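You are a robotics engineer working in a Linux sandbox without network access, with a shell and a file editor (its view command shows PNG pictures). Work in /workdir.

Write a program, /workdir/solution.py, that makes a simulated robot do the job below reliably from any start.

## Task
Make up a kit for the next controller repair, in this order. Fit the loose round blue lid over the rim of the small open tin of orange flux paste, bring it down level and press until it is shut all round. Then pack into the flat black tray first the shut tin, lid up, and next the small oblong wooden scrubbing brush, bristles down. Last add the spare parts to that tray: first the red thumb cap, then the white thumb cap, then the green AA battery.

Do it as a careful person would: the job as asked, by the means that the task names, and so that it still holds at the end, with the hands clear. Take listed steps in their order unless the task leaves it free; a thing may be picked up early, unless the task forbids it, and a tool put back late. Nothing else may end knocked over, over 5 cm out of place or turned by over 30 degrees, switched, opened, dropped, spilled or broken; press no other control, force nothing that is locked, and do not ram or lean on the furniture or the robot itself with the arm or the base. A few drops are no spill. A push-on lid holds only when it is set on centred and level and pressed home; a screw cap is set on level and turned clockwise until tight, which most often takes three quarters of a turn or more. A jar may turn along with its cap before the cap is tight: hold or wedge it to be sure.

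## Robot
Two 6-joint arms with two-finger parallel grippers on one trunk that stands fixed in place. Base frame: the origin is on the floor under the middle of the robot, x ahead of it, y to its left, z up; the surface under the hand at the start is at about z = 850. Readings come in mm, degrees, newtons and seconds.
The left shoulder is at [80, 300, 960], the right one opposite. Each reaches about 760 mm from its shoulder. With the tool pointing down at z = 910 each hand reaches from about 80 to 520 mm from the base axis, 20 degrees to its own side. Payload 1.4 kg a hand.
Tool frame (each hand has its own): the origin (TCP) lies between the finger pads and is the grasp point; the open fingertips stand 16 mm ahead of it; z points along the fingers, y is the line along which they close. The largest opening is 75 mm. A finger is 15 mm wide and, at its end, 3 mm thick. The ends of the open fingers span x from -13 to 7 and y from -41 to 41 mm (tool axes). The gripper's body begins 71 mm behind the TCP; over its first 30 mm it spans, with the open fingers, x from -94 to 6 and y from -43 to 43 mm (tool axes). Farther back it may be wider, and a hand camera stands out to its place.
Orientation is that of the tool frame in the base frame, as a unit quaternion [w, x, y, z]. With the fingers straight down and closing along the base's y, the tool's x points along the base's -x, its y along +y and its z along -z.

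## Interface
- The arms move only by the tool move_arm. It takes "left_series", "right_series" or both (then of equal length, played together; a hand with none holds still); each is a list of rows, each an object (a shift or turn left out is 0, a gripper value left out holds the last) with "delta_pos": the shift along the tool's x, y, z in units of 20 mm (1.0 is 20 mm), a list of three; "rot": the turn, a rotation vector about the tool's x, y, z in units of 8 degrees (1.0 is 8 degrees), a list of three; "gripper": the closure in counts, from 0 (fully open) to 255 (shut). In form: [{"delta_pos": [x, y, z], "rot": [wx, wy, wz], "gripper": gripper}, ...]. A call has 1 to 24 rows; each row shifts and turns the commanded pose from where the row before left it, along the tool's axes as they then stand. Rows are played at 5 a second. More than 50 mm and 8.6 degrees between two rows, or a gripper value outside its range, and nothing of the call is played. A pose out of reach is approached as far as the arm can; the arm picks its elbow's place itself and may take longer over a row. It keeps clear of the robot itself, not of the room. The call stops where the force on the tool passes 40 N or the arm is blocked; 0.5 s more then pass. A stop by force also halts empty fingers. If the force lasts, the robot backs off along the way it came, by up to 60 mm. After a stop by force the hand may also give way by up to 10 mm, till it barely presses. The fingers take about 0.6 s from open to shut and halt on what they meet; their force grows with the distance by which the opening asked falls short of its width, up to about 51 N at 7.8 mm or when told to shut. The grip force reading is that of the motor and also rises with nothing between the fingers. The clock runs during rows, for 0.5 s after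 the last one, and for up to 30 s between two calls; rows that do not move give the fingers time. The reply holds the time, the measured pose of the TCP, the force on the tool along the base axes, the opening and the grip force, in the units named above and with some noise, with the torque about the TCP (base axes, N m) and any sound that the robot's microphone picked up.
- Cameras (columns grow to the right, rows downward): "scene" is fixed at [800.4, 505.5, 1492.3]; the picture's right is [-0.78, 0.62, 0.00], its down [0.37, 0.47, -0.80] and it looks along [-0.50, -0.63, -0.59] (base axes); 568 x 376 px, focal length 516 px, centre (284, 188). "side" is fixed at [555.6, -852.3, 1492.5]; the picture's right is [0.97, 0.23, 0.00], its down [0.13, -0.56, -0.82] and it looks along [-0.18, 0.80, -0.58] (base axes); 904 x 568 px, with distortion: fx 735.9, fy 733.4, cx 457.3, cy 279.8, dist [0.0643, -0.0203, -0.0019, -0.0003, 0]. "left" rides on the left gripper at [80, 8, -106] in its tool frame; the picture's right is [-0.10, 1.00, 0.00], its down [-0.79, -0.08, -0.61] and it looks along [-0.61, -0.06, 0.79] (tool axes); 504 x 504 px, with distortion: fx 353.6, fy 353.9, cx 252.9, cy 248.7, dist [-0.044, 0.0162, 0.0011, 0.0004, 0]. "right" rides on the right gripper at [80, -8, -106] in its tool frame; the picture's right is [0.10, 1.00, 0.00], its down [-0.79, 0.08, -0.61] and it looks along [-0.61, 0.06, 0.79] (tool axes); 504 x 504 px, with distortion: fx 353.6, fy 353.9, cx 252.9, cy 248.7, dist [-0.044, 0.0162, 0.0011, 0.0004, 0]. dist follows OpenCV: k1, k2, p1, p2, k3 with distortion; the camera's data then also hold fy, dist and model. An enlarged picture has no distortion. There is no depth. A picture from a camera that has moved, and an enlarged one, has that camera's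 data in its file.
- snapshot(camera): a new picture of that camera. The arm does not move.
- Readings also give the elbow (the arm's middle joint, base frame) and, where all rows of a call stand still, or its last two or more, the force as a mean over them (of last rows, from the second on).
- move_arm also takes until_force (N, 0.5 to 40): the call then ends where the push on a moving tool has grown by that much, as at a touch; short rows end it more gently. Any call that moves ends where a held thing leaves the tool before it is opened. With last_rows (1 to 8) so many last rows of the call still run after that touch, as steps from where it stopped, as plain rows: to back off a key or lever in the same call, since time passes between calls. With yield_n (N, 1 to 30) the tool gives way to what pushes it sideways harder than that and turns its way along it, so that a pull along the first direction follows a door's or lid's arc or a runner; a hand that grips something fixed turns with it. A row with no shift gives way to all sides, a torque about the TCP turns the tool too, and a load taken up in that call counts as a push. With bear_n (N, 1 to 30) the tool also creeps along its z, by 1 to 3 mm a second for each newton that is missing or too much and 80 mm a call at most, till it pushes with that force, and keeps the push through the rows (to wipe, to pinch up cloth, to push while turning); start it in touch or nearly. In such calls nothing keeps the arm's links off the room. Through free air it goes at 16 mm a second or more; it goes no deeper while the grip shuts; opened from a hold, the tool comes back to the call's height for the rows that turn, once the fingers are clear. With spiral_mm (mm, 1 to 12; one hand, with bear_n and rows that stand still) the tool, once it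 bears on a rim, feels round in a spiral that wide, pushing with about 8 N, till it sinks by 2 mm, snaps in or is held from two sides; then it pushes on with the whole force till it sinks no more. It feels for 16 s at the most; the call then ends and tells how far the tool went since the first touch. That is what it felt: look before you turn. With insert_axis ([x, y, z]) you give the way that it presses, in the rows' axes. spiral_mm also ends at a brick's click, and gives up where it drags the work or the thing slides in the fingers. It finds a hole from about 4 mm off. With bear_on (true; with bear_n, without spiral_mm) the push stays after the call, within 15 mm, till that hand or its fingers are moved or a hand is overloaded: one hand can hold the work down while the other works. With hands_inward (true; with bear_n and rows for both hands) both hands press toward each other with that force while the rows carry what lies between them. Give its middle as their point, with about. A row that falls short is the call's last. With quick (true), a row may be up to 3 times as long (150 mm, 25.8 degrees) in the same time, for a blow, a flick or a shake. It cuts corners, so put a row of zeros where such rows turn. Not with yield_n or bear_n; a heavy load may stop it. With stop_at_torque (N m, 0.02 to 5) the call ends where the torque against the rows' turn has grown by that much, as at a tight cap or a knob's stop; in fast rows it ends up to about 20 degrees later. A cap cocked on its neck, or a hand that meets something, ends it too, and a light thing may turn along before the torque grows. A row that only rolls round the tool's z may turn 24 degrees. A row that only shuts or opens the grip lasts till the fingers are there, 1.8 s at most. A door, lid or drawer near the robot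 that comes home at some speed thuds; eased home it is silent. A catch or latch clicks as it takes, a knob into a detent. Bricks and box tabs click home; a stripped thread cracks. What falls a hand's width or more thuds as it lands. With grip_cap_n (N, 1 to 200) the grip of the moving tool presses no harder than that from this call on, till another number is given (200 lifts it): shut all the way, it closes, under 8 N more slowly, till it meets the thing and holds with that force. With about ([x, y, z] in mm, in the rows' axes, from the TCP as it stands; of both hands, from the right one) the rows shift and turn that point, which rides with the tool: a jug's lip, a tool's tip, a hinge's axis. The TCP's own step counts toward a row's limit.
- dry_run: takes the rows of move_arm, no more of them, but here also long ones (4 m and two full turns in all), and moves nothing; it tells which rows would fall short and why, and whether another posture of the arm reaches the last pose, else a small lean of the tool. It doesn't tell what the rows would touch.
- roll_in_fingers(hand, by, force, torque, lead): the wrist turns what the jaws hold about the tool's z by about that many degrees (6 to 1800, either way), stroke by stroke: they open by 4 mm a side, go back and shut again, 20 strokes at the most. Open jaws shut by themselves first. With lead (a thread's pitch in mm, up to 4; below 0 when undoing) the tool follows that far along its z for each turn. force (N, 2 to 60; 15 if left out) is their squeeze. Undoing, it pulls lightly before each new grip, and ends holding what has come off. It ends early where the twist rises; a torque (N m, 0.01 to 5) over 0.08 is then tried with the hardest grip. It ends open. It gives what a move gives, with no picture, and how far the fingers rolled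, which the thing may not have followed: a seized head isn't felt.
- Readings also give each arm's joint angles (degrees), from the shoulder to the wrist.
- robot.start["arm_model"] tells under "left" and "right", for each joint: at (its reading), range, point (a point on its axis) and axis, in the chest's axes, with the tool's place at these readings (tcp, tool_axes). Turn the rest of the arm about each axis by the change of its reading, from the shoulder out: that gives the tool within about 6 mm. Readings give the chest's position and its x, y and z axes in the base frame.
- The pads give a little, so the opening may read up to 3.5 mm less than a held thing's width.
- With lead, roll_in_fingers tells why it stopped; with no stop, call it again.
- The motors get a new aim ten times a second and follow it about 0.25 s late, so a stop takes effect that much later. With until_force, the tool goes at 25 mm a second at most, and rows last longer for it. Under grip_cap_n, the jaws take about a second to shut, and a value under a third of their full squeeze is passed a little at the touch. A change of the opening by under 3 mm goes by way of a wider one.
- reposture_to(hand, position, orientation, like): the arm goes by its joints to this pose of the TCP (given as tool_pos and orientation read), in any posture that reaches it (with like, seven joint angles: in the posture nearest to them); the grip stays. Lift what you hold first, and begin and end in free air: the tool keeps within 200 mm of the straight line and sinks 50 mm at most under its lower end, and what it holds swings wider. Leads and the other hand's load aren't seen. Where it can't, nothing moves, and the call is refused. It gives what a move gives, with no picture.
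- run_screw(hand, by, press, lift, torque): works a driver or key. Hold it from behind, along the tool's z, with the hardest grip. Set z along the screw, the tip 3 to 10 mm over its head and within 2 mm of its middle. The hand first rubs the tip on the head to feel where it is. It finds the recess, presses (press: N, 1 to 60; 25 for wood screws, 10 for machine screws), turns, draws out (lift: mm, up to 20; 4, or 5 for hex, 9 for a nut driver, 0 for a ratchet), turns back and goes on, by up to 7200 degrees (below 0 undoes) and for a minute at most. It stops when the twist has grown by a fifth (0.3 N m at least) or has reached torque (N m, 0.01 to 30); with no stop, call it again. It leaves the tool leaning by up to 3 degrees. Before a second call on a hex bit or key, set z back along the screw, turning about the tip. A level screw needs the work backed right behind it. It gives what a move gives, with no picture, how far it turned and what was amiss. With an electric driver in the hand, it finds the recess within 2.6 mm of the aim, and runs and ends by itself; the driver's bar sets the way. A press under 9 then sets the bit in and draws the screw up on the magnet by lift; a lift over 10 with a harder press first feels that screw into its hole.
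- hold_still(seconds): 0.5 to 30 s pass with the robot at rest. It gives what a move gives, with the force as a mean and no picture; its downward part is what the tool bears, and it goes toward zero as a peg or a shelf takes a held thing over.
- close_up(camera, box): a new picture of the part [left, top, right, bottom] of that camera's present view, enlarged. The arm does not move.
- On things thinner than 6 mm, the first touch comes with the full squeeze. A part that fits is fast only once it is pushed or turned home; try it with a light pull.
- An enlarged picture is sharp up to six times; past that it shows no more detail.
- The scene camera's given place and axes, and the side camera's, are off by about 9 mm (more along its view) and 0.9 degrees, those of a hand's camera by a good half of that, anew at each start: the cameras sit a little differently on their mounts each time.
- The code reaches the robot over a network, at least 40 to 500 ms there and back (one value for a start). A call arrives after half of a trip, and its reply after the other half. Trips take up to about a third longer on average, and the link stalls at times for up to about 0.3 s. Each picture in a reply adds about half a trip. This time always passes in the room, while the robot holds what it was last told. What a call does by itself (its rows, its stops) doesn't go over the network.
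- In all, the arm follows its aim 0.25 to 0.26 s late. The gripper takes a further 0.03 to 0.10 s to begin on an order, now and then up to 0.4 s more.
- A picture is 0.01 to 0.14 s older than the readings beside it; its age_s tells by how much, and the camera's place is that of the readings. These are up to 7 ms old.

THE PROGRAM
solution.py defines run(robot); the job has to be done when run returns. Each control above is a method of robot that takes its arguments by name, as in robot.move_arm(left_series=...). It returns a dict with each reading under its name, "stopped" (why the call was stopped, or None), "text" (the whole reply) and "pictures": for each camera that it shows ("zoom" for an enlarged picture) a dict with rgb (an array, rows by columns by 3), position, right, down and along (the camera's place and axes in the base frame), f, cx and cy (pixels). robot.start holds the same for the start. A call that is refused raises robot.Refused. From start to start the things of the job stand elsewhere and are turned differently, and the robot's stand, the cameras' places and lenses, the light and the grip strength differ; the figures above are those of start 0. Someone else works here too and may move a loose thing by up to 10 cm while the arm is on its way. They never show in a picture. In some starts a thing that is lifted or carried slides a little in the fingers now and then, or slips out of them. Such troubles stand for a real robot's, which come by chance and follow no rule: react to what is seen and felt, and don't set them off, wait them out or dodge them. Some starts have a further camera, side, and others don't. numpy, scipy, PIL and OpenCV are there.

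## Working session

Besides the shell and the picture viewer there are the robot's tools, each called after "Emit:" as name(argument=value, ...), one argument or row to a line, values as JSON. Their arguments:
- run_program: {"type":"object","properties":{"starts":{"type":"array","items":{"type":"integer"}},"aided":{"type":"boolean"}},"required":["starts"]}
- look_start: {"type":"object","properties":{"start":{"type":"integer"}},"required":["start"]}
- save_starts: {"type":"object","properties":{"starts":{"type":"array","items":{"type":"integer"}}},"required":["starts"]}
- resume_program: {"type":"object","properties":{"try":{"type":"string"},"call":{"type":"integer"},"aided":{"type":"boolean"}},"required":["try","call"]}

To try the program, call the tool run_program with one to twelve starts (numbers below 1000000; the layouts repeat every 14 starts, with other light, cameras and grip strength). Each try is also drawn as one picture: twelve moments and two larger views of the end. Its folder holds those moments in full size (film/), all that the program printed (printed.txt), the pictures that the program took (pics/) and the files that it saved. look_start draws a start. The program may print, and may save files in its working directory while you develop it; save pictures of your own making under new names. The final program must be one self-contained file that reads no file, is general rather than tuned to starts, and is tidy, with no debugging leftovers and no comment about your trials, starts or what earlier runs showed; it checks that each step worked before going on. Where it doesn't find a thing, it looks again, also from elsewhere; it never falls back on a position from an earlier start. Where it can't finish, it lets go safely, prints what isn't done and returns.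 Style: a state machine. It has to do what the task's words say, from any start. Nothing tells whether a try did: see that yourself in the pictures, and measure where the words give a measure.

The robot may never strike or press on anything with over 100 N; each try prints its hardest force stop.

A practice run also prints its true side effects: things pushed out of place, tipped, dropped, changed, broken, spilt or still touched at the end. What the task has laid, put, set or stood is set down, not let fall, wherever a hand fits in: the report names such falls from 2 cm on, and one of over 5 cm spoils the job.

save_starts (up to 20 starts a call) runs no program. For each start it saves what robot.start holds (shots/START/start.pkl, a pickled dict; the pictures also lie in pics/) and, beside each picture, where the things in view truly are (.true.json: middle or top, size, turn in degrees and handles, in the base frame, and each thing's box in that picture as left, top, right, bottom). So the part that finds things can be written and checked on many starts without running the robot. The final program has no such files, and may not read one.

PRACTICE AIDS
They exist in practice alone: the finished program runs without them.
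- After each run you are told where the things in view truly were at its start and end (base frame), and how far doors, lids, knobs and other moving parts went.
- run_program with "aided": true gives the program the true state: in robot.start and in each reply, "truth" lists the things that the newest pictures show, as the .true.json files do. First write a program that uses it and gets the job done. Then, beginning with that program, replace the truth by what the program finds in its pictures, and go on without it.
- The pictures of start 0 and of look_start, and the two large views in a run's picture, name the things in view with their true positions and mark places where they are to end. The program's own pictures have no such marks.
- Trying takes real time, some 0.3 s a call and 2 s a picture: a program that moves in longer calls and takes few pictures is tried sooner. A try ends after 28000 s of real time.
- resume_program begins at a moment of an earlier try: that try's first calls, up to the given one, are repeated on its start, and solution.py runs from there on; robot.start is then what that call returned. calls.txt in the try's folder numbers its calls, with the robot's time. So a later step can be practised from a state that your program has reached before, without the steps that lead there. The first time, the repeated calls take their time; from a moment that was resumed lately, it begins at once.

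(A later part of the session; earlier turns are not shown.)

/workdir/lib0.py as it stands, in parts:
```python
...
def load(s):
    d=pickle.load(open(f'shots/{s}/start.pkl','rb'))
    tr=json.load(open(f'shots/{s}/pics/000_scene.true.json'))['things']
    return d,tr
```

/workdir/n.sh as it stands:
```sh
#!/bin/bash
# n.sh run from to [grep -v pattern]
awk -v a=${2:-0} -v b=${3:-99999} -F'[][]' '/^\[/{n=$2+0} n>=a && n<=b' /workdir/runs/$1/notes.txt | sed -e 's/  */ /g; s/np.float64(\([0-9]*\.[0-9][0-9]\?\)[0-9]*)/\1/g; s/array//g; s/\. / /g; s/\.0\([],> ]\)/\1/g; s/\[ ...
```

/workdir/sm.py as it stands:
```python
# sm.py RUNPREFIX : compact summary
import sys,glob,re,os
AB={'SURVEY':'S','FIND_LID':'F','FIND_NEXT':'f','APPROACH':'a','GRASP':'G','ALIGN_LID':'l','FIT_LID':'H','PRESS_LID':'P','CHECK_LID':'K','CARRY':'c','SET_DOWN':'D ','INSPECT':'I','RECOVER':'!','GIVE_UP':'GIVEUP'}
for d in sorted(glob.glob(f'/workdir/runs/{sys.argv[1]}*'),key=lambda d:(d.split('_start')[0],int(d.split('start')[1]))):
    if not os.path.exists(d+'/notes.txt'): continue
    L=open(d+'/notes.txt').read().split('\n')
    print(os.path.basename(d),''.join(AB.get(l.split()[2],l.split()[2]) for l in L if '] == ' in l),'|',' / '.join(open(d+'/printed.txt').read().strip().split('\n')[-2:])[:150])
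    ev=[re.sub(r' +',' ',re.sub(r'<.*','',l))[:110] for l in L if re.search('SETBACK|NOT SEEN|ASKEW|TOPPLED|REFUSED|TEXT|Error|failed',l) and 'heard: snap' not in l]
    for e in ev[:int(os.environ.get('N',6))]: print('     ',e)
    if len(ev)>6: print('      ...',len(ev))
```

Emit:
run_program(
  starts=[0,1,7,8,12,13],
  aided=true,
)

```text
start 0: the program ran to its end; ended at 293 s after 234 calls; force stops 0; side effects: none; picture: runs/012_start0/film.png
truly, at the start (base frame, mm): flux tin middle [450.0, -295.0, 859.0], turned -56.0 degrees; board tray top [570.0, -20.0, 852.0], turned -90.0 degrees; board brush middle [559.0, -334.0, 867.0], turned 6.0 degrees; spare thumb cap middle [464.0, 147.0, 859.0], turned -167.0 degrees; spare thumb cap middle [382.0, 129.0, 859.0], turned -121.0 degrees; aa battery middle [308.0, 100.0, 857.0], turned -125.0 degrees; rubber stamp middle [615.0, 335.0, 889.0], turned -90.0 degrees; repair ticket middle [587.0, 450.0, 850.0], turned -90.0 degrees; sponge middle [600.0, 170.0, 866.0]; ink pad middle [700.0, 445.0, 858.0], turned -90.0 degrees; scrap tray middle [720.0, 250.0, 867.0], turned -90.0 degrees; worn joystick module middle [723.0, 272.0, 863.0], turned -90.0 degrees; new joystick module middle [696.0, 160.0, 863.0], turned -90.0 degrees; worn joystick module middle [723.0, 233.0, 863.0], turned -50.0 degrees; new joystick module middle [696.0, 122.0, 863.0], turned -90.0 degrees; tweezers leg middle [646.0, -670.0, 853.0], turned to -0.0 degrees (shut 0.0, open 4.0)
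truly, at the end (base frame, mm): flux tin middle [527.0, -30.0, 861.0], turned -19.0 degrees; board tray top [570.0, -20.0, 852.0], turned -90.0 degrees; board brush middle [596.0, -61.0, 869.0], turned 24.0 degrees; spare thumb cap middle [556.0, 23.0, 861.0], turned -175.0 degrees; spare thumb cap middle [504.0, 35.0, 861.0], turned -141.0 degrees; aa battery middle [593.0, 0.0, 859.0], turned -151.0 degrees; repair ticket middle [587.0, 450.0, 850.0], turned -90.0 degrees; rubber stamp middle [615.0, 335.0, 889.0], turned -90.0 degrees; ink pad middle [700.0, 445.0, 858.0], turned -90.0 degrees; tweezers middle [641.0, -668.0, 853.0], turned -90.0 degrees; tweezers leg middle [646.0, -670.0, 853.0], turned to -0.0 degrees (shut 0.0, open 4.0); insulating tape middle [420.0, -90.0, 859.0], turned -90.0 degrees; pry tool middle [666.0, -655.0, 852.0], turned -94.0 degrees; sponge middle [600.0, 170.0, 866.0]
truly, parts that move: tweezers leg turns from 0 (shut) to 4 (open) degrees: -0 at the start, -0 to -0 on the way, -0 at the end; flux remover spray trigger turns from 0 (shut) to 20 (open) degrees: -0 at the start, -0 to -0 on the way, -0 at the end
The kit is made up.
calls 234 pics 80 cpu 38

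start 1: the program ran to its end; ended at 306 s after 271 calls; force stops 0; side effects: none; picture: runs/012_start1/film.png
truly, at the start (base frame, mm): flux tin middle [519.0, -337.0, 859.0], turned -62.0 degrees; board tray top [620.0, -70.0, 852.0], turned -90.0 degrees; board brush middle [690.0, -353.0, 867.0], turned -41.0 degrees; spare thumb cap middle [512.0, 68.0, 859.0], turned -49.0 degrees; spare thumb cap middle [450.0, 26.0, 859.0], turned 134.0 degrees; aa battery middle [352.0, -54.0, 857.0], turned -126.0 degrees; repair ticket middle [637.0, 400.0, 850.0], turned -90.0 degrees; rubber stamp middle [665.0, 285.0, 889.0], turned -90.0 degrees; sponge middle [650.0, 120.0, 866.0]; ink pad middle [750.0, 395.0, 858.0], turned -90.0 degrees; worn joystick module middle [773.0, 222.0, 863.0], turned -90.0 degrees; scrap tray middle [770.0, 200.0, 867.0], turned -90.0 degrees; new joystick module middle [746.0, 110.0, 863.0], turned -90.0 degrees; flux tin lid middle [470.0, -210.0, 854.0], turned -90.0 degrees; new joystick module middle [746.0, 72.0, 863.0], turned -90.0 degrees; tweezers middle [691.0, -718.0, 853.0], turned -90.0 degrees
truly, at the end (base frame, mm): flux tin middle [566.0, -66.0, 861.0], turned -30.0 degrees; board tray top [620.0, -70.0, 852.0], turned -90.0 degrees; board brush middle [660.0, -46.0, 869.0], turned 41.0 degrees; spare thumb cap middle [644.0, -118.0, 861.0], turned -72.0 degrees; spare thumb cap middle [591.0, -14.0, 861.0], turned 136.0 degrees; aa battery middle [571.0, -126.0, 859.0], turned -176.0 degrees; repair ticket middle [637.0, 400.0, 850.0], turned -90.0 degrees; insulating tape middle [470.0, -140.0, 859.0], turned -90.0 degrees; rubber stamp middle [665.0, 285.0, 889.0], turned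 -90.0 degrees
truly, parts that move: tweezers leg turns from 0 (shut) to 4 (open) degrees: -0 at the start, -0 to -0 on the way, -0 at the end; flux remover spray trigger turns from 0 (shut) to 20 (open) degrees: -0 at the start, -0 to -0 on the way, -0 at the end; battery charger right release latch turns from 0 (shut) to 12 (open) degrees: -0 at the start, -0 to -0 on the way, -0 at the end
The kit is made up.
calls 271 pics 83 cpu 32

start 7: the program ran to its end; ended at 341 s after 273 calls; force stops 0; side effects: none; picture: runs/012_start7/film.png
truly, at the start (base frame, mm): flux tin middle [458.0, -204.0, 859.0], turned 44.0 degrees; board tray top [620.0, 30.0, 852.0], turned -90.0 degrees; board brush middle [561.0, -241.0, 867.0], turned 91.0 degrees; spare thumb cap middle [483.0, 181.0, 859.0], turned 72.0 degrees; spare thumb cap middle [399.0, 106.0, 859.0], turned -49.0 degrees; aa battery middle [466.0, 100.0, 857.0], turned -146.0 degrees; flux tin lid middle [470.0, -110.0, 854.0], turned -90.0 degrees; sponge middle [650.0, 220.0, 866.0]; insulating tape middle [470.0, -40.0, 859.0], turned -90.0 degrees; rubber stamp middle [665.0, 385.0, 889.0], turned -90.0 degrees; repair ticket middle [637.0, 500.0, 850.0], turned -90.0 degrees; board tray middle [620.0, 30.0, 856.0], turned -90.0 degrees; new joystick module middle [746.0, 210.0, 863.0], turned -90.0 degrees; new joystick module middle [746.0, 172.0, 863.0], turned -90.0 degrees; scrap tray middle [770.0, 300.0, 867.0], turned -90.0 degrees; worn joystick module middle [773.0, 283.0, 863.0], turned -50.0 degrees
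truly, at the end (base frame, mm): flux tin middle [572.0, 20.0, 861.0], turned 66.0 degrees; board tray top [620.0, 30.0, 852.0], turned -90.0 degrees; board brush middle [638.0, -3.0, 869.0], turned -151.0 degrees; spare thumb cap middle [559.0, 84.0, 861.0], turned 48.0 degrees; spare thumb cap middle [549.0, -29.0, 861.0], turned -4.0 degrees; aa battery middle [617.0, 75.0, 859.0], turned 157.0 degrees; repair ticket middle [637.0, 500.0, 850.0], turned -90.0 degrees; rubber stamp middle [665.0, 385.0, 889.0], turned -90.0 degrees; tweezers middle [691.0, -618.0, 853.0], turned -90.0 degrees; ink pad middle [750.0, 495.0, 858.0], turned -90.0 degrees
truly, parts that move: flux remover spray trigger turns from 0 (shut) to 20 (open) degrees: -0 at the start, -0 to -0 on the way, -0 at the end; tweezers leg turns from 0 (shut) to 4 (open) degrees: -0 at the start, -0 to -0 on the way, -0 at the end
The kit is made up.
calls 273 pics 88 cpu 35

start 8: the program ran to its end; ended at 360 s after 258 calls; force stops 0; side effects: none; picture: runs/012_start8/film.png
truly, at the start (base frame, mm): flux tin middle [514.0, -327.0, 859.0], turned 174.0 degrees; board tray top [620.0, -70.0, 852.0], turned -90.0 degrees; board brush middle [723.0, -351.0, 867.0], turned -129.0 degrees; spare thumb cap middle [576.0, 135.0, 859.0], turned 137.0 degrees; spare thumb cap middle [350.0, 24.0, 859.0], turned 150.0 degrees; aa battery middle [474.0, -70.0, 857.0], turned 31.0 degrees; repair ticket middle [637.0, 400.0, 850.0], turned -90.0 degrees; rubber stamp middle [665.0, 285.0, 889.0], turned -90.0 degrees; sponge middle [650.0, 120.0, 866.0]; ink pad middle [750.0, 395.0, 858.0], turned -90.0 degrees; worn joystick module middle [773.0, 222.0, 863.0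], turned -90.0 degrees; scrap tray middle [770.0, 200.0, 867.0], turned -90.0 degrees; worn joystick module middle [773.0, 183.0, 863.0], turned -50.0 degrees; new joystick module middle [746.0, 110.0, 863.0], turned -90.0 degrees; flux tin lid middle [470.0, -210.0, 854.0], turned -90.0 degrees; new joystick module middle [746.0, 72.0, 863.0], turned -90.0 degrees
truly, at the end (base frame, mm): flux tin middle [569.0, -88.0, 861.0], turned -158.0 degrees; board tray top [620.0, -70.0, 852.0], turned -90.0 degrees; board brush middle [663.0, -54.0, 869.0], turned -157.0 degrees; spare thumb cap middle [553.0, -17.0, 861.0], turned 118.0 degrees; spare thumb cap middle [597.0, -24.0, 861.0], turned 133.0 degrees; aa battery middle [625.0, -117.0, 859.0], turned 18.0 degrees; repair ticket middle [637.0, 400.0, 850.0], turned -90.0 degrees; insulating tape middle [470.0, -140.0, 859.0], turned -90.0 degrees; rubber stamp middle [665.0, 285.0, 889.0], turned -90.0 degrees
truly, parts that move: tweezers leg turns from 0 (shut) to 4 (open) degrees: -0 at the start, -0 to -0 on the way, -0 at the end; flux remover spray trigger turns from 0 (shut) to 20 (open) degrees: -0 at the start, -0 to -0 on the way, -0 at the end; battery charger right release latch turns from 0 (shut) to 12 (open) degrees: -0 at the start, -0 to -0 on the way, -0 at the end
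The kit is made up.
calls 258 pics 81 cpu 33

start 12: the program ran to its end; ended at 337 s after 282 calls; force stops 0; side effects: board tray was pushed out of place; picture: runs/012_start12/film.png
truly, at the start (base frame, mm): flux tin middle [495.0, -203.0, 859.0], turned -27.0 degrees; board tray top [640.0, -2.0, 852.0], turned 85.0 degrees; board brush middle [687.0, -161.0, 867.0], turned -163.0 degrees; spare thumb cap middle [569.0, 208.0, 859.0], turned 171.0 degrees; spare thumb cap middle [391.0, 55.0, 859.0], turned -154.0 degrees; aa battery middle [372.0, 179.0, 857.0], turned 143.0 degrees; flux tin lid middle [470.0, -110.0, 854.0], turned -90.0 degrees; sponge middle [650.0, 220.0, 866.0]; insulating tape middle [470.0, -40.0, 859.0], turned -90.0 degrees; rubber stamp middle [665.0, 385.0, 889.0], turned -90.0 degrees; repair ticket middle [637.0, 500.0, 850.0], turned -90.0 degrees; new joystick module middle [746.0, 210.0, 863.0], turned -90.0 degrees; new joystick module middle [746.0, 172.0, 863.0], turned -90.0 degrees; scrap tray middle [770.0, 300.0, 867.0], turned -90.0 degrees; worn joystick module middle [773.0, 322.0, 863.0], turned -90.0 degrees; new joystick module middle [746.0, 134.0, 863.0], turned -90.0 degrees
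truly, at the end (base frame, mm): flux tin middle [573.0, 76.0, 861.0], turned -10.0 degrees; board tray top [623.0, 75.0, 852.0], turned 82.0 degrees; board brush middle [658.0, 38.0, 869.0], turned 179.0 degrees; spare thumb cap middle [631.0, 85.0, 861.0], turned 178.0 degrees; spare thumb cap middle [568.0, 139.0, 861.0], turned -161.0 degrees; aa battery middle [625.0, 125.0, 859.0], turned 163.0 degrees; repair ticket middle [637.0, 500.0, 850.0], turned -90.0 degrees; rubber stamp middle [665.0, 385.0, 889.0], turned -90.0 degrees; tweezers middle [691.0, -618.0, 853.0], turned -90.0 degrees
truly, parts that move: tweezers leg turns from 0 (shut) to 4 (open) degrees: -0 at the start, -0 to -0 on the way, -0 at the end; flux remover spray trigger turns from 0 (shut) to 20 (open) degrees: -0 at the start, -0 to -0 on the way, -0 at the end; ultrasonic cleaner start button slides from 0 (shut) to 2 (open) mm: -0 at the start, -0 to -0 on the way, -0 at the end; battery charger left release latch turns from 0 (shut) to 12 (open) degrees: -0 at the start, -0 to -0 on the way, -0 at the end
GRASP: the right arm was stopped: stopped in row 4 (right hand): the held thing left the tool; the commanded pose is now the measured one
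The kit is made up.
calls 282 pics 84 cpu 31

start 13: the program ran to its end; ended at 361 s after 247 calls; force stops 0; side effects: none; picture: runs/012_start13/film.png
truly, at the start (base frame, mm): flux tin middle [453.0, -303.0, 859.0], turned -139.0 degrees; board tray top [620.0, -20.0, 852.0], turned -90.0 degrees; board brush middle [744.0, -189.0, 867.0], turned 10.0 degrees; spare thumb cap middle [560.0, 186.0, 859.0], turned -152.0 degrees; spare thumb cap middle [416.0, 121.0, 859.0], turned 100.0 degrees; aa battery middle [354.0, 115.0, 857.0], turned -71.0 degrees; rubber stamp middle [665.0, 335.0, 889.0], turned -90.0 degrees; repair ticket middle [637.0, 450.0, 850.0], turned -90.0 degrees; sponge middle [650.0, 170.0, 866.0]; ink pad middle [750.0, 445.0, 858.0], turned -90.0 degrees; new joystick module middle [746.0, 160.0, 863.0], turned -90.0 degrees; scrap tray middle [770.0, 250.0, 867.0], turned -90.0 degrees; worn joystick module middle [773.0, 272.0, 863.0], turned -90.0 degrees; worn joystick module middle [773.0, 233.0, 863.0], turned -50.0 degrees; board tray middle [620.0, -20.0, 856.0], turned -90.0 degrees; new joystick module middle [746.0, 122.0, 863.0], turned -90.0 degrees
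truly, at the end (base frame, mm): flux tin middle [570.0, -33.0, 861.0], turned -111.0 degrees; board tray top [620.0, -20.0, 852.0], turned -90.0 degrees; board brush middle [655.0, -26.0, 869.0], turned 42.0 degrees; spare thumb cap middle [557.0, 35.0, 861.0], turned 173.0 degrees; spare thumb cap middle [615.0, -76.0, 861.0], turned 102.0 degrees; aa battery middle [602.0, 37.0, 859.0], turned -26.0 degrees; repair ticket middle [637.0, 450.0, 850.0], turned -90.0 degrees; rubber stamp middle [665.0, 335.0, 889.0], turned -90.0 degrees; insulating tape middle [470.0, -90.0, 859.0], turned -90.0 degrees; tweezers middle [691.0, -668.0, 853.0], turned -90.0 degrees
truly, parts that move: flux remover spray trigger turns from 0 (shut) to 20 (open) degrees: -0 at the start, -0 to -0 on the way, -0 at the end; tweezers leg turns from 0 (shut) to 4 (open) degrees: -0 at the start, -0 to -0 on the way, -0 at the end; ultrasonic cleaner start button slides from 0 (shut) to 2 (open) mm: -0 at the start, -0 to -0 on the way, -0 at the end
The kit is made up.
calls 247 pics 79 cpu 32
```

```bash
cd /workdir; python3 sm.py 012
```

```text
012_start0 SFaaGlHPKfaGcD ffaGcD ffaGcD ffaGcD ffaaGcD ffI | The kit is made up. / calls 234 pics 80 cpu 38
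012_start1 SFaGlHPlHPKfaGcD ffaGcD ffaGcD ffaGcD ffaGcD ffI | The kit is made up. / calls 271 pics 83 cpu 32
012_start7 SFaGlHPlHPKfaGcD ffafaGcD ffaGcD ffaaGcD ffaGcD ffI | The kit is made up. / calls 273 pics 88 cpu 35
      [109] NOT SEEN brush 
012_start8 SFaGlHPKfaGcD ffaGcD ffaaGcD ffaaGcD ffaGcD ffI | The kit is made up. / calls 258 pics 81 cpu 33
      [30] examine failed open tin [ 636.3 -476.3 -6.7 0. ] 
012_start12 SFaGlHPKfaGcD ffaG!faaGccD ffaGcD ffaGcD ffaGcD ffI | The kit is made up. / calls 282 pics 84 cpu 31
      [112] TEXT stopped in row 4 (right hand): the held thing left the tool; the commanded pose is now the measured
      [112] SETBACK the right arm was stopped: stopped in row 4 (right hand): the held thing left the tool; the comm
012_start13 SFaGlHPKfaGcD ffaGcD ffaGcD ffaaGcD ffaGcD ffI | The kit is made up. / calls 247 pics 79 cpu 32
      [232] NOT SEEN white thumb cap 
```

```bash
cd /workdir; cat > tl.py <<'E'
# tl.py RUN name... : timeline of true moves
import sys,pickle,numpy as np
st,L=pickle.load(open(f'/workdir/runs/{sys.argv[1]}/log.pkl','rb')); last={}
for i,(n,k,r) in enumerate(L):
    if not isinstance(r,dict): continue
    for t in r.get('truth',[]):
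        if any(x in t['name'] for x in sys.argv[2:]) and 'centre' in t:
            c=np.array(t['centre']); o=last.get(t['name'])
            if o is None or np.linalg.norm(c-o[0])>1.5: print(i+1,f'(last {o and o[1]})',n,r.get('t'),t['name'],c,t.get('yaw'),t.get('tilt'),'R',r.get('right_tool_pos'),'L',r.get('left_tool_pos')); last[t['name']]=[c,i+1]
            else: o[1]=i+1
E
python3 tl.py 012_start12 'board tray'; W=230 ./n.sh 012_start12 96 145 'calib|mount'
```

```text
2 (last None) move_arm 3.5 board tray [640.  -2. 856.] 85.0 0 R [394.5, -303.1, 884.7] L [296.3, 484.3, 963.1]
142 (last 141) move_arm 174.0 board tray [623.  75. 856.] 82.0 0 R [549.6, -43.1, 899.9] L [294.4, 481.7, 957.5]
[96] move right [598.4 -180.2 130 12.5 35 0] off [-5.4 -1.6 2.1 -0.2 -0.4 0.2] F [1.1 0.6 0.6] w 75.00
[97] move right [598.4 -180.2 130 12.5 35 0] off [-0.3 0.7 1.4 0.1 0.2 -0.1] F [-5.5 -1.5 -0.8] w 75.00
[99] seen brush [701.7 -157.8 0 17.7] <brush@99 [687 -161 867] yaw -163 tilt 0 z [850 884]>
[99] == APPROACH brush
[99] plan 42.80 [('right' 50 14) ('left' 35 3) ('left' 50 11) ('left' 45 9)] [0 0 22.9 -0 50 0]
[100] move right [701.7 -157.8 60 17.7 50 0] off [5 3.4 2.1 0.3 0.4 -0.2] F [6.7 3.4 0.8] w 75.00
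[101] move right [701.7 -157.8 59.9 17.7 50 0] off [-2.5 -0.5 -17.9 -0 -1.5 0.1] F [9.5 1.1 0.7] w 75.00
[102] move right [701.7 -157.8 59.9 17.7 50 0] off [-0.3 -0 -1.5 0 -0.1 0] F [-7 -2 -3.4] w 75.00
[104] seen brush [703 -161.7 0 16.3] <brush@104 [687 -161 867] yaw -163 tilt 0 z [850 884]>
[104] == GRASP brush
[105] grip 69.60 30 -> 69.80 [702.4 -158.8 60.1 16.8 50.2 0.5]
[106] move right [703 -161.7 46.9 16.3 50 0] off [0.3 -0.8 3 -0.1 0.4 -0.4] F [8.8 2.6 2.5] w 69.80
[107] move right [703 -161.7 46.9 16.3 50 0] off [-0.2 -1.1 0.2 0 0.1 -0.2] F [-6.9 -0.6 0.8] w 69.80
[108] move right [703 -161.7 25.9 16.3 50 0] off [-1.5 -0.1 -2.2 0.2 -0.7 -0.1] F [0.5 -0.2 2.2] w 69.80
[109] move right [703 -161.7 22.9 16.3 50 0] off [-0.2 -0.5 -0.5 -0.2 0 0.2] F [2.5 1.2 0.7] w 69.80
[110] grip 0 25 -> 35.50 [702.3 -162.3 19.9 16.2 49.9 0.2]
[111] load (([1.2 -3.5 -1.8 -0.5 1.2 -5]) 0.31 ([703.8 -165.8 -1.8 11.3]) 1.2) <brush@111 [687 -162 867] yaw -163 tilt 0 z [850 884]>
[112] TEXT stopped in row 4 (right hand): the held thing left the tool; the commanded pose is now the measured one ['stopped in row 4 (right hand): the held thing left the tool; the commanded pose is now the measured one']
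[112] SETBACK the right arm was stopped: stopped in row 4 (right hand): the held thing left the tool; the commanded pose is now the measured one <brush@112 [683 -163 867] yaw -163 tilt 0 z [850 884]>
[112] == RECOVER brush
[113] move right [702.1 -162.3 60 16.2 49.2 0.3] off [-0.5 -0.4 -2.2 0 -0.4 0.1] F [-2.3 -1.7 -1.6] w 0.10
[114] grip 75.00 30 -> 74.60 [703 -162 59.6 16.2 49.2 0.3]
[114] == FIND_NEXT brush
[115] move right [595 -188.1 130 11.8 35 0] off [1.5 -1.9 -1.1 0.1 -0.1 0.1] F [8.6 1.7 0.9] w 74.60
[117] seen brush [697.8 -162.6 0 16.6] <brush@117 [683 -163 867] yaw -163 tilt 0 z [850 884]>
[117] == APPROACH brush
[117] plan 42.65 [('right' 50 14) ('left' 35 3) ('left' 50 11) ('left' 45 9)] [0 0 22.9 -0 50 0]
[118] move right [697.8 -162.6 60 16.6 50 0] off [-4 -0 3.2 -0 -0.6 0.1] F [-14 -3.2 -0.6] w 74.60
[119] move right [697.8 -162.6 59.9 16.6 50 0] off [4 0.8 5.1 0 1 -0.3] F [-3 -0.2 1.1] w 74.60
[120] move right [697.8 -162.6 59.9 16.6 50 0] off [-0.2 0.6 -2.4 -0.1 0 0.1] F [-8.3 -1.5 -1.2] w 74.60
[122] seen brush [765.7 -165.7 0 16.7] <brush@122 [751 -164 867] yaw -163 tilt 0 z [850 884]>
[122] == APPROACH brush
[122] plan 78.68 [('right' 55 50) ('left' 35 3) ('left' 50 11) ('left' 45 9)] [-27.5 0 22.9 -0 55 0]
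[123] move right [739.4 -173.6 60 16.7 55 -0] off [0.1 -0.3 -11.9 -0 -1.3 0] F [13.9 2.7 -0.8] w 74.60
[124] move right [739.4 -173.6 59.9 16.7 55 -0] off [-0.8 -0.5 -10 0.1 -0.7 0.1] F [-4.8 -1.3 -1.4] w 74.60
[125] move right [739.4 -173.6 59.9 16.7 55 -0] off [-0.4 1.2 2 -0.1 0.3 -0.3] F [14.7 2.3 0.3] w 74.60
[127] seen brush [765.6 -163.4 0 19.8] <brush@127 [751 -164 867] yaw -163 tilt 0 z [850 884]>
[127] == GRASP brush
[128] grip 69.60 30 -> 70.00 [738.4 -173.4 64.6 17 55.1 -0.3]
[129] move right [739.7 -172.7 46.9 19.8 55 0] off [0.2 1.2 8.7 -0.2 1 -0.2] F [4 0.6 1.1] w 70.00
[130] move right [739.7 -172.7 46.9 19.8 55 0] off [-0.6 1 -2.3 0.3 -0.4 0.1] F [-6.1 -1.1 0.8] w 70.00
[131] move right [739.7 -172.7 46.9 19.8 55 0] off [0.3 -0.7 -1.6 0.2 -0.2 -0] F [-3.8 -0.3 -1.6] w 70.00
[132] move right [739.7 -172.7 25.9 19.8 55 0] off [1.3 0.9 8.7 -0 0.8 -0.3] F [-0.2 0.5 1.4] w 70.00
[133] move right [739.7 -172.7 22.9 19.8 55 0] off [-0.7 -0.6 -2.7 -0 0.2 0.2] F [-15 -2.3 0.6] w 70.00
[134] move right [739.7 -172.7 22.9 19.8 55 0] off [-1.3 -0.2 -3.6 0 -0.4 0.2] F [-8.3 -1 0.2] w 70.00
[135] move right [739.7 -172.7 22.9 19.8 55 0] off [1.4 0.3 2.5 -0.3 0.1 -0.4] F [9.9 1.3 0.7] w 70.00
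[136] grip 0 25 -> 35.70 [740.6 -173 22.8 19.5 54.8 -0.2]
[137] load (([-20.8 -11.8 -0.7 -0.3 0.3 -10.4]) 0.84 ([744.3 -175.9 -1.3 9.4]) 0.4) <brush@137 [752 -166 867] yaw -161 tilt 0 z [850 884]>
[138] move right [740.2 -173.8 66.5 19.5 54.9 -0.2] off [-2.3 0.9 -12 0.1 -2 0.2] F [-5 -1.2 0.5] w 35.70
[139] move right [740.2 -173.8 66.5 19.5 54.9 -0.2] off [0.1 0.6 -3 -0.1 0.2 -0] F [-10.9 -1.6 -2.4] w 35.70
[140] load (([4.8 3.9 -3.5 -0.9 3.6 8.1]) 0.55 ([747.2 -172.4 32.2 17.4]) 4.3) <brush@140 [747 -166 903] yaw -161 tilt 1 z [885 920]>
[140] == CARRY brush
[141] move right [738.4 -174.2 70 19.5 54.6 -0.1] off [0.8 0.3 2.5 -0.1 -0.2 0.1] F [-0.6 -0.3 -0.1] w 35.70
[142] move right [569.8 -32 69.3 27.6 59 -0.1] off [-2.9 -3.7 -15.1 -0.4 -1.5 -0.8] F [2 0.1 -2.5] w 35.70
[143] move right [569.8 -32 69.3 27.6 59 -0.1] off [2.1 1 2.6 -0.3 0.7 0.1] F [0.1 -0.5 -2.9] w 35.70
[144] tray [636.8 79.9 0 85] [0.8 0.2 0.9 0.2] wide [636.8 79.9 0 85] [0.8 0.2 0.9 0.2] <tray@144 [623 75 856] yaw 82 tilt 0 z [850 862]>
[144] == CARRY brush
[145] move right [560.2 30.9 69.3 33.4 59 -0.1] off [1.7 2.1 4.3 0 0.6 0.1] F [-6.3 -4 -0.1] w 35.70
```

```bash
cd /workdir; ls; wc -l src/*.py; cat build.sh; cat src/a_geometry.py src/b_things.py
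```

```text
build.sh
cam0.py
dev.py
e1.py
e10.py
e11.py
e2.py
e3.py
e4.py
e5.py
e6.py
e7.py
e8.py
e9.py
fit0.py
k0.py
lib0.py
n.sh
pics
pv.py
runs
sheet.py
shots
sm.py
solution.py
src
src_v1
start0
t1.py
t10.py
t2.py
t3.py
t4.py
t5.py
t6.py
t7.py
t8.py
t9.py
tl.py
v
x1.py
x2.py
x3.py
  111 src/a_geometry.py
   68 src/b_things.py
  265 src/c_vision.py
  309 src/d_arm.py
  178 src/e_plan.py
  146 src/f_bench.py
  257 src/g_job.py
   50 src/z_dev.py
 1384 total
#!/bin/bash
# build.sh final | dev | exp FILE
cd /workdir
case $1 in
 final) cat src/[a-y]_*.py | grep -v '#DEV$' > solution.py;;
 dev) cat src/[a-y]_*.py src/z_dev.py > solution.py;;
 exp) cat src/[a-y]_*.py $2 src/z_dev.py > solution.py;;
esac
python3 -c "exec(open('solution.py').read())" && wc -l solution.py
"""Make up the repair kit: shut the flux tin, then pack tin, brush, thumb caps and battery.

Lengths are in mm and angles in degrees; heights are counted from the bench top.
A pose is a 4 x 4 matrix; that of a thing has its origin in the middle of the thing's foot.
A hold is the pose of a hand in the frame of the thing that it grips.
"""
from collections import Counter
from contextlib import suppress
from dataclasses import dataclass
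from enum import Enum, auto
from itertools import chain

import cv2
import numpy as np
from numpy.linalg import inv, norm
from scipy.linalg import block_diag
from scipy.spatial.transform import Rotation

# ---------------------------------------------------------------------------- geometry

UP = np.array([0.0, 0.0, 1.0])


def spin(vector):
    return cv2.Rodrigues(np.radians(np.asarray(vector, float)))[0]


def frame(position, axes=np.eye(3)):
    pose = np.zeros(np.shape(position)[:-1] + (4, 4))
    pose[..., :3, :3], pose[..., :3, 3], pose[..., 3, 3] = axes, position, 1
    return pose


def level_frame(x, y, z, yaw=0.0):
    *position, yaw = np.broadcast_arrays(x, y, z, yaw)
    return frame(np.stack(position, -1), Rotation.from_rotvec(yaw[..., None] * UP, degrees=True).as_matrix())


def shifted(poses, x=0.0, y=0.0, z=0.0):
    return frame([x, y, z]) @ poses


def carry(pose, points):
    """Points given in the frame of a pose (or of each of several poses), in the outer frame."""
    return np.asarray(points, float) @ np.swapaxes(pose[..., :3, :3], -1, -2) + (
        pose[:3, 3] if pose.ndim == 2 else pose[:, None, :3, 3])


def nudge(pose, twist):
    """The pose shifted by twist[:3] and turned about its own origin by twist[3:]."""
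    return frame(pose[:3, 3] + twist[:3], spin(twist[3:]) @ pose[:3, :3])


def twist_between(start, goal):
    turn = Rotation.from_matrix(goal[:3, :3] @ start[:3, :3].T).as_rotvec(degrees=True)
    return np.r_[goal[:3, 3] - start[:3, 3], turn]


def unit(vectors):
    return vectors / np.maximum(norm(vectors, axis=-1, keepdims=True), 1e-9)


def angle_between(first, second):
    return np.degrees(np.arccos(np.clip((unit(first) * unit(second)).sum(-1), -1, 1)))


def bearing(vectors):
    return np.degrees(np.arctan2(vectors[..., 1], vectors[..., 0]))


def toward(angles):
    return np.stack([np.cos(np.radians(angles)), np.sin(np.radians(angles))], -1)


def wrap(angles, period=360.0):
    return (angles + period / 2) % period - period / 2


def yaw_of(pose):
    return bearing(pose[:3, 0])


def on_floor(pose, height=0.0):
    return level_frame(*pose[:2, 3], height, yaw_of(pose))


def tilt_of(pose):
    return angle_between(pose[:3, 2], UP)


def apart(first, second):
    return norm(first[:2, 3] - second[:2, 3])


def grid(*axes):
    return np.stack(np.meshgrid(*axes, indexing="ij"), -1).reshape(-1, len(axes)).astype(float)


def lathe(profile, steps=64):
    """Points on a body of revolution about z, from (radius, height) pairs."""
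    ring = toward(np.arange(steps) * 360 / steps)
    return np.vstack([np.c_[radius * ring, np.full(steps, height)] for radius, height in profile])


def rounded_block(length, width, corner, profile):
    """Points on a block with round corners, from (inset, height) pairs."""
    points = lathe([(corner - inset, height) for inset, height in profile], 32) @ spin(UP * 180 / 32)
    points[:, :2] += np.sign(points[:, :2]) * [length / 2 - corner, width / 2 - corner]
    return points


# ---------------------------------------------------------------------------- the things


@dataclass(frozen=True, eq=False)
class Thing:
    name: str
    size: tuple           # length, width and height
    parts: tuple          # convex point sets that make up the coloured outline
    blobs: tuple          # (RGB weights, thresholds) that cut it out of a picture
    colour: tuple         # bounds on log(R / G), log(B / G) and the brightest channel
    edge: tuple = None    # RGB weights in which its outline is sharp, if it is
    ridge: bool = False   # the outline is a thin bright line instead of a step
    seam: float = 0.0     # width of gaps in its colour that belong to it
    grip_width: float = 0.0
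    grip_height: float = 0.0   # of the fingertips over its foot
    grip_force: float = 15.0

    @property
    def oblong(self):
        return self.size[0] > self.size[1]

    @property
    def small(self):
        return self.size[1] < 30

    @property
    def points(self):
        return np.vstack(self.parts)


CAP_PARTS = (lathe([(12.5, 0), (11.55, 3.05), (9.75, 6.1), (7.4, 9.0), (4.5, 10.5)], 32),
             lathe([(7.7, 15.3), (8.75, 17.35), (8, 19)], 32))
SLEEVE = lathe([(7.1, -19.5), (7.1, 19.5)], 24)[:, ::-1] + 7.1 * UP
WARM_BLOBS = (((1, 0, 0), (110, 140, 170, 200, 230)), ((1, 0, -1), (60, 85, 110, 150)))
LID_SEAT = 14.0   # height of the lid's lower edge on the shut tin
LID_BORE = 28.6   # its inner radius

LID = Thing("blue lid", (61, 61, 8), (lathe([(30.15, 0), (30.15, 6.6), (28.8, 7.8)]),),
            (((-1, 0, 1), (0, 15, 35, 60)),), ((-1.6, -0.1), (0.1, 1.1), (50, 256)),
            edge=(-1, 0, 1), grip_width=60, grip_height=1.5, grip_force=35)
TIN = Thing("open tin", (55, 55, 18), (lathe([(27, 17.8)]),),
            WARM_BLOBS, ((0.03, 0.95), (-2.6, -0.03), (120, 256)), edge=(0, 0, 1), ridge=True)
SHUT_TIN = Thing("shut tin", (61, 61, 22), (LID.parts[0] + LID_SEAT * UP,), LID.blobs, LID.colour,
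                 edge=LID.edge, grip_width=60, grip_height=6.0, grip_force=25)
BRUSH = Thing("brush", (95, 36, 34),
              (rounded_block(95, 36, 12.2, [(0.4, 16.6), (0, 18.2), (0, 30.2), (1.4, 32.9), (4.5, 34)]),),
              WARM_BLOBS, ((0.05, 0.6), (-0.85, -0.15), (120, 256)),
              edge=(1, 0.3, -0.6), grip_width=36, grip_height=15.0, grip_force=25)
RED_CAP = Thing("red thumb cap", (25, 25, 19), CAP_PARTS,
                (((1, -2, 1), (30, 50, 75, 100)),), ((0.55, 2.2), (-0.5, 0.3), (80, 256)),
                edge=(1, -1, 0), seam=4, grip_width=17, grip_height=9.0)
WHITE_CAP = Thing("white thumb cap", (25, 25, 19), CAP_PARTS,
                  (((0, 0.5, 0.5), (95, 115, 135, 160, 185, 210)),), ((-0.15, 0.25), (-0.3, 0.15), (130, 256)),
                  edge=(0, 0.5, 0.5), seam=4, grip_width=17, grip_height=9.0)
BATTERY = Thing("battery", (60, 14.2, 14.2), (SLEEVE[SLEEVE[:, 2] > 3],),
                (((-0.7, 1, -0.3), (5, 10, 18)),), ((-1.6, -0.1), (-2.0, -0.15), (25, 256)),
                seam=8, grip_width=14.2, grip_height=2.0)
TAPE = Thing("tape roll", (62, 62, 19), (lathe([(31, 0), (31, 19)]),),
             (((-0.3, 1.3, -1), (35, 55, 80, 110)),), ((-0.08, 0.33), (-3.0, -0.45), (120, 256)),
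             edge=(0.5, 0.5, -1))
PACKING_ORDER = (SHUT_TIN, BRUSH, RED_CAP, WHITE_CAP, BATTERY)

TRAY_HALF = np.array([90.0, 95.0])
TRAY_WALL, TRAY_HEIGHT, TRAY_FLOOR = 3.0, 12.0, 2.0
WORK_AREA = np.array([[200.0, -620.0], [860.0, 420.0]])
SWEEP = grid(np.arange(-480, 330, 200), [340, 510, 680])[:, ::-1]   # points from which all of it is seen
```

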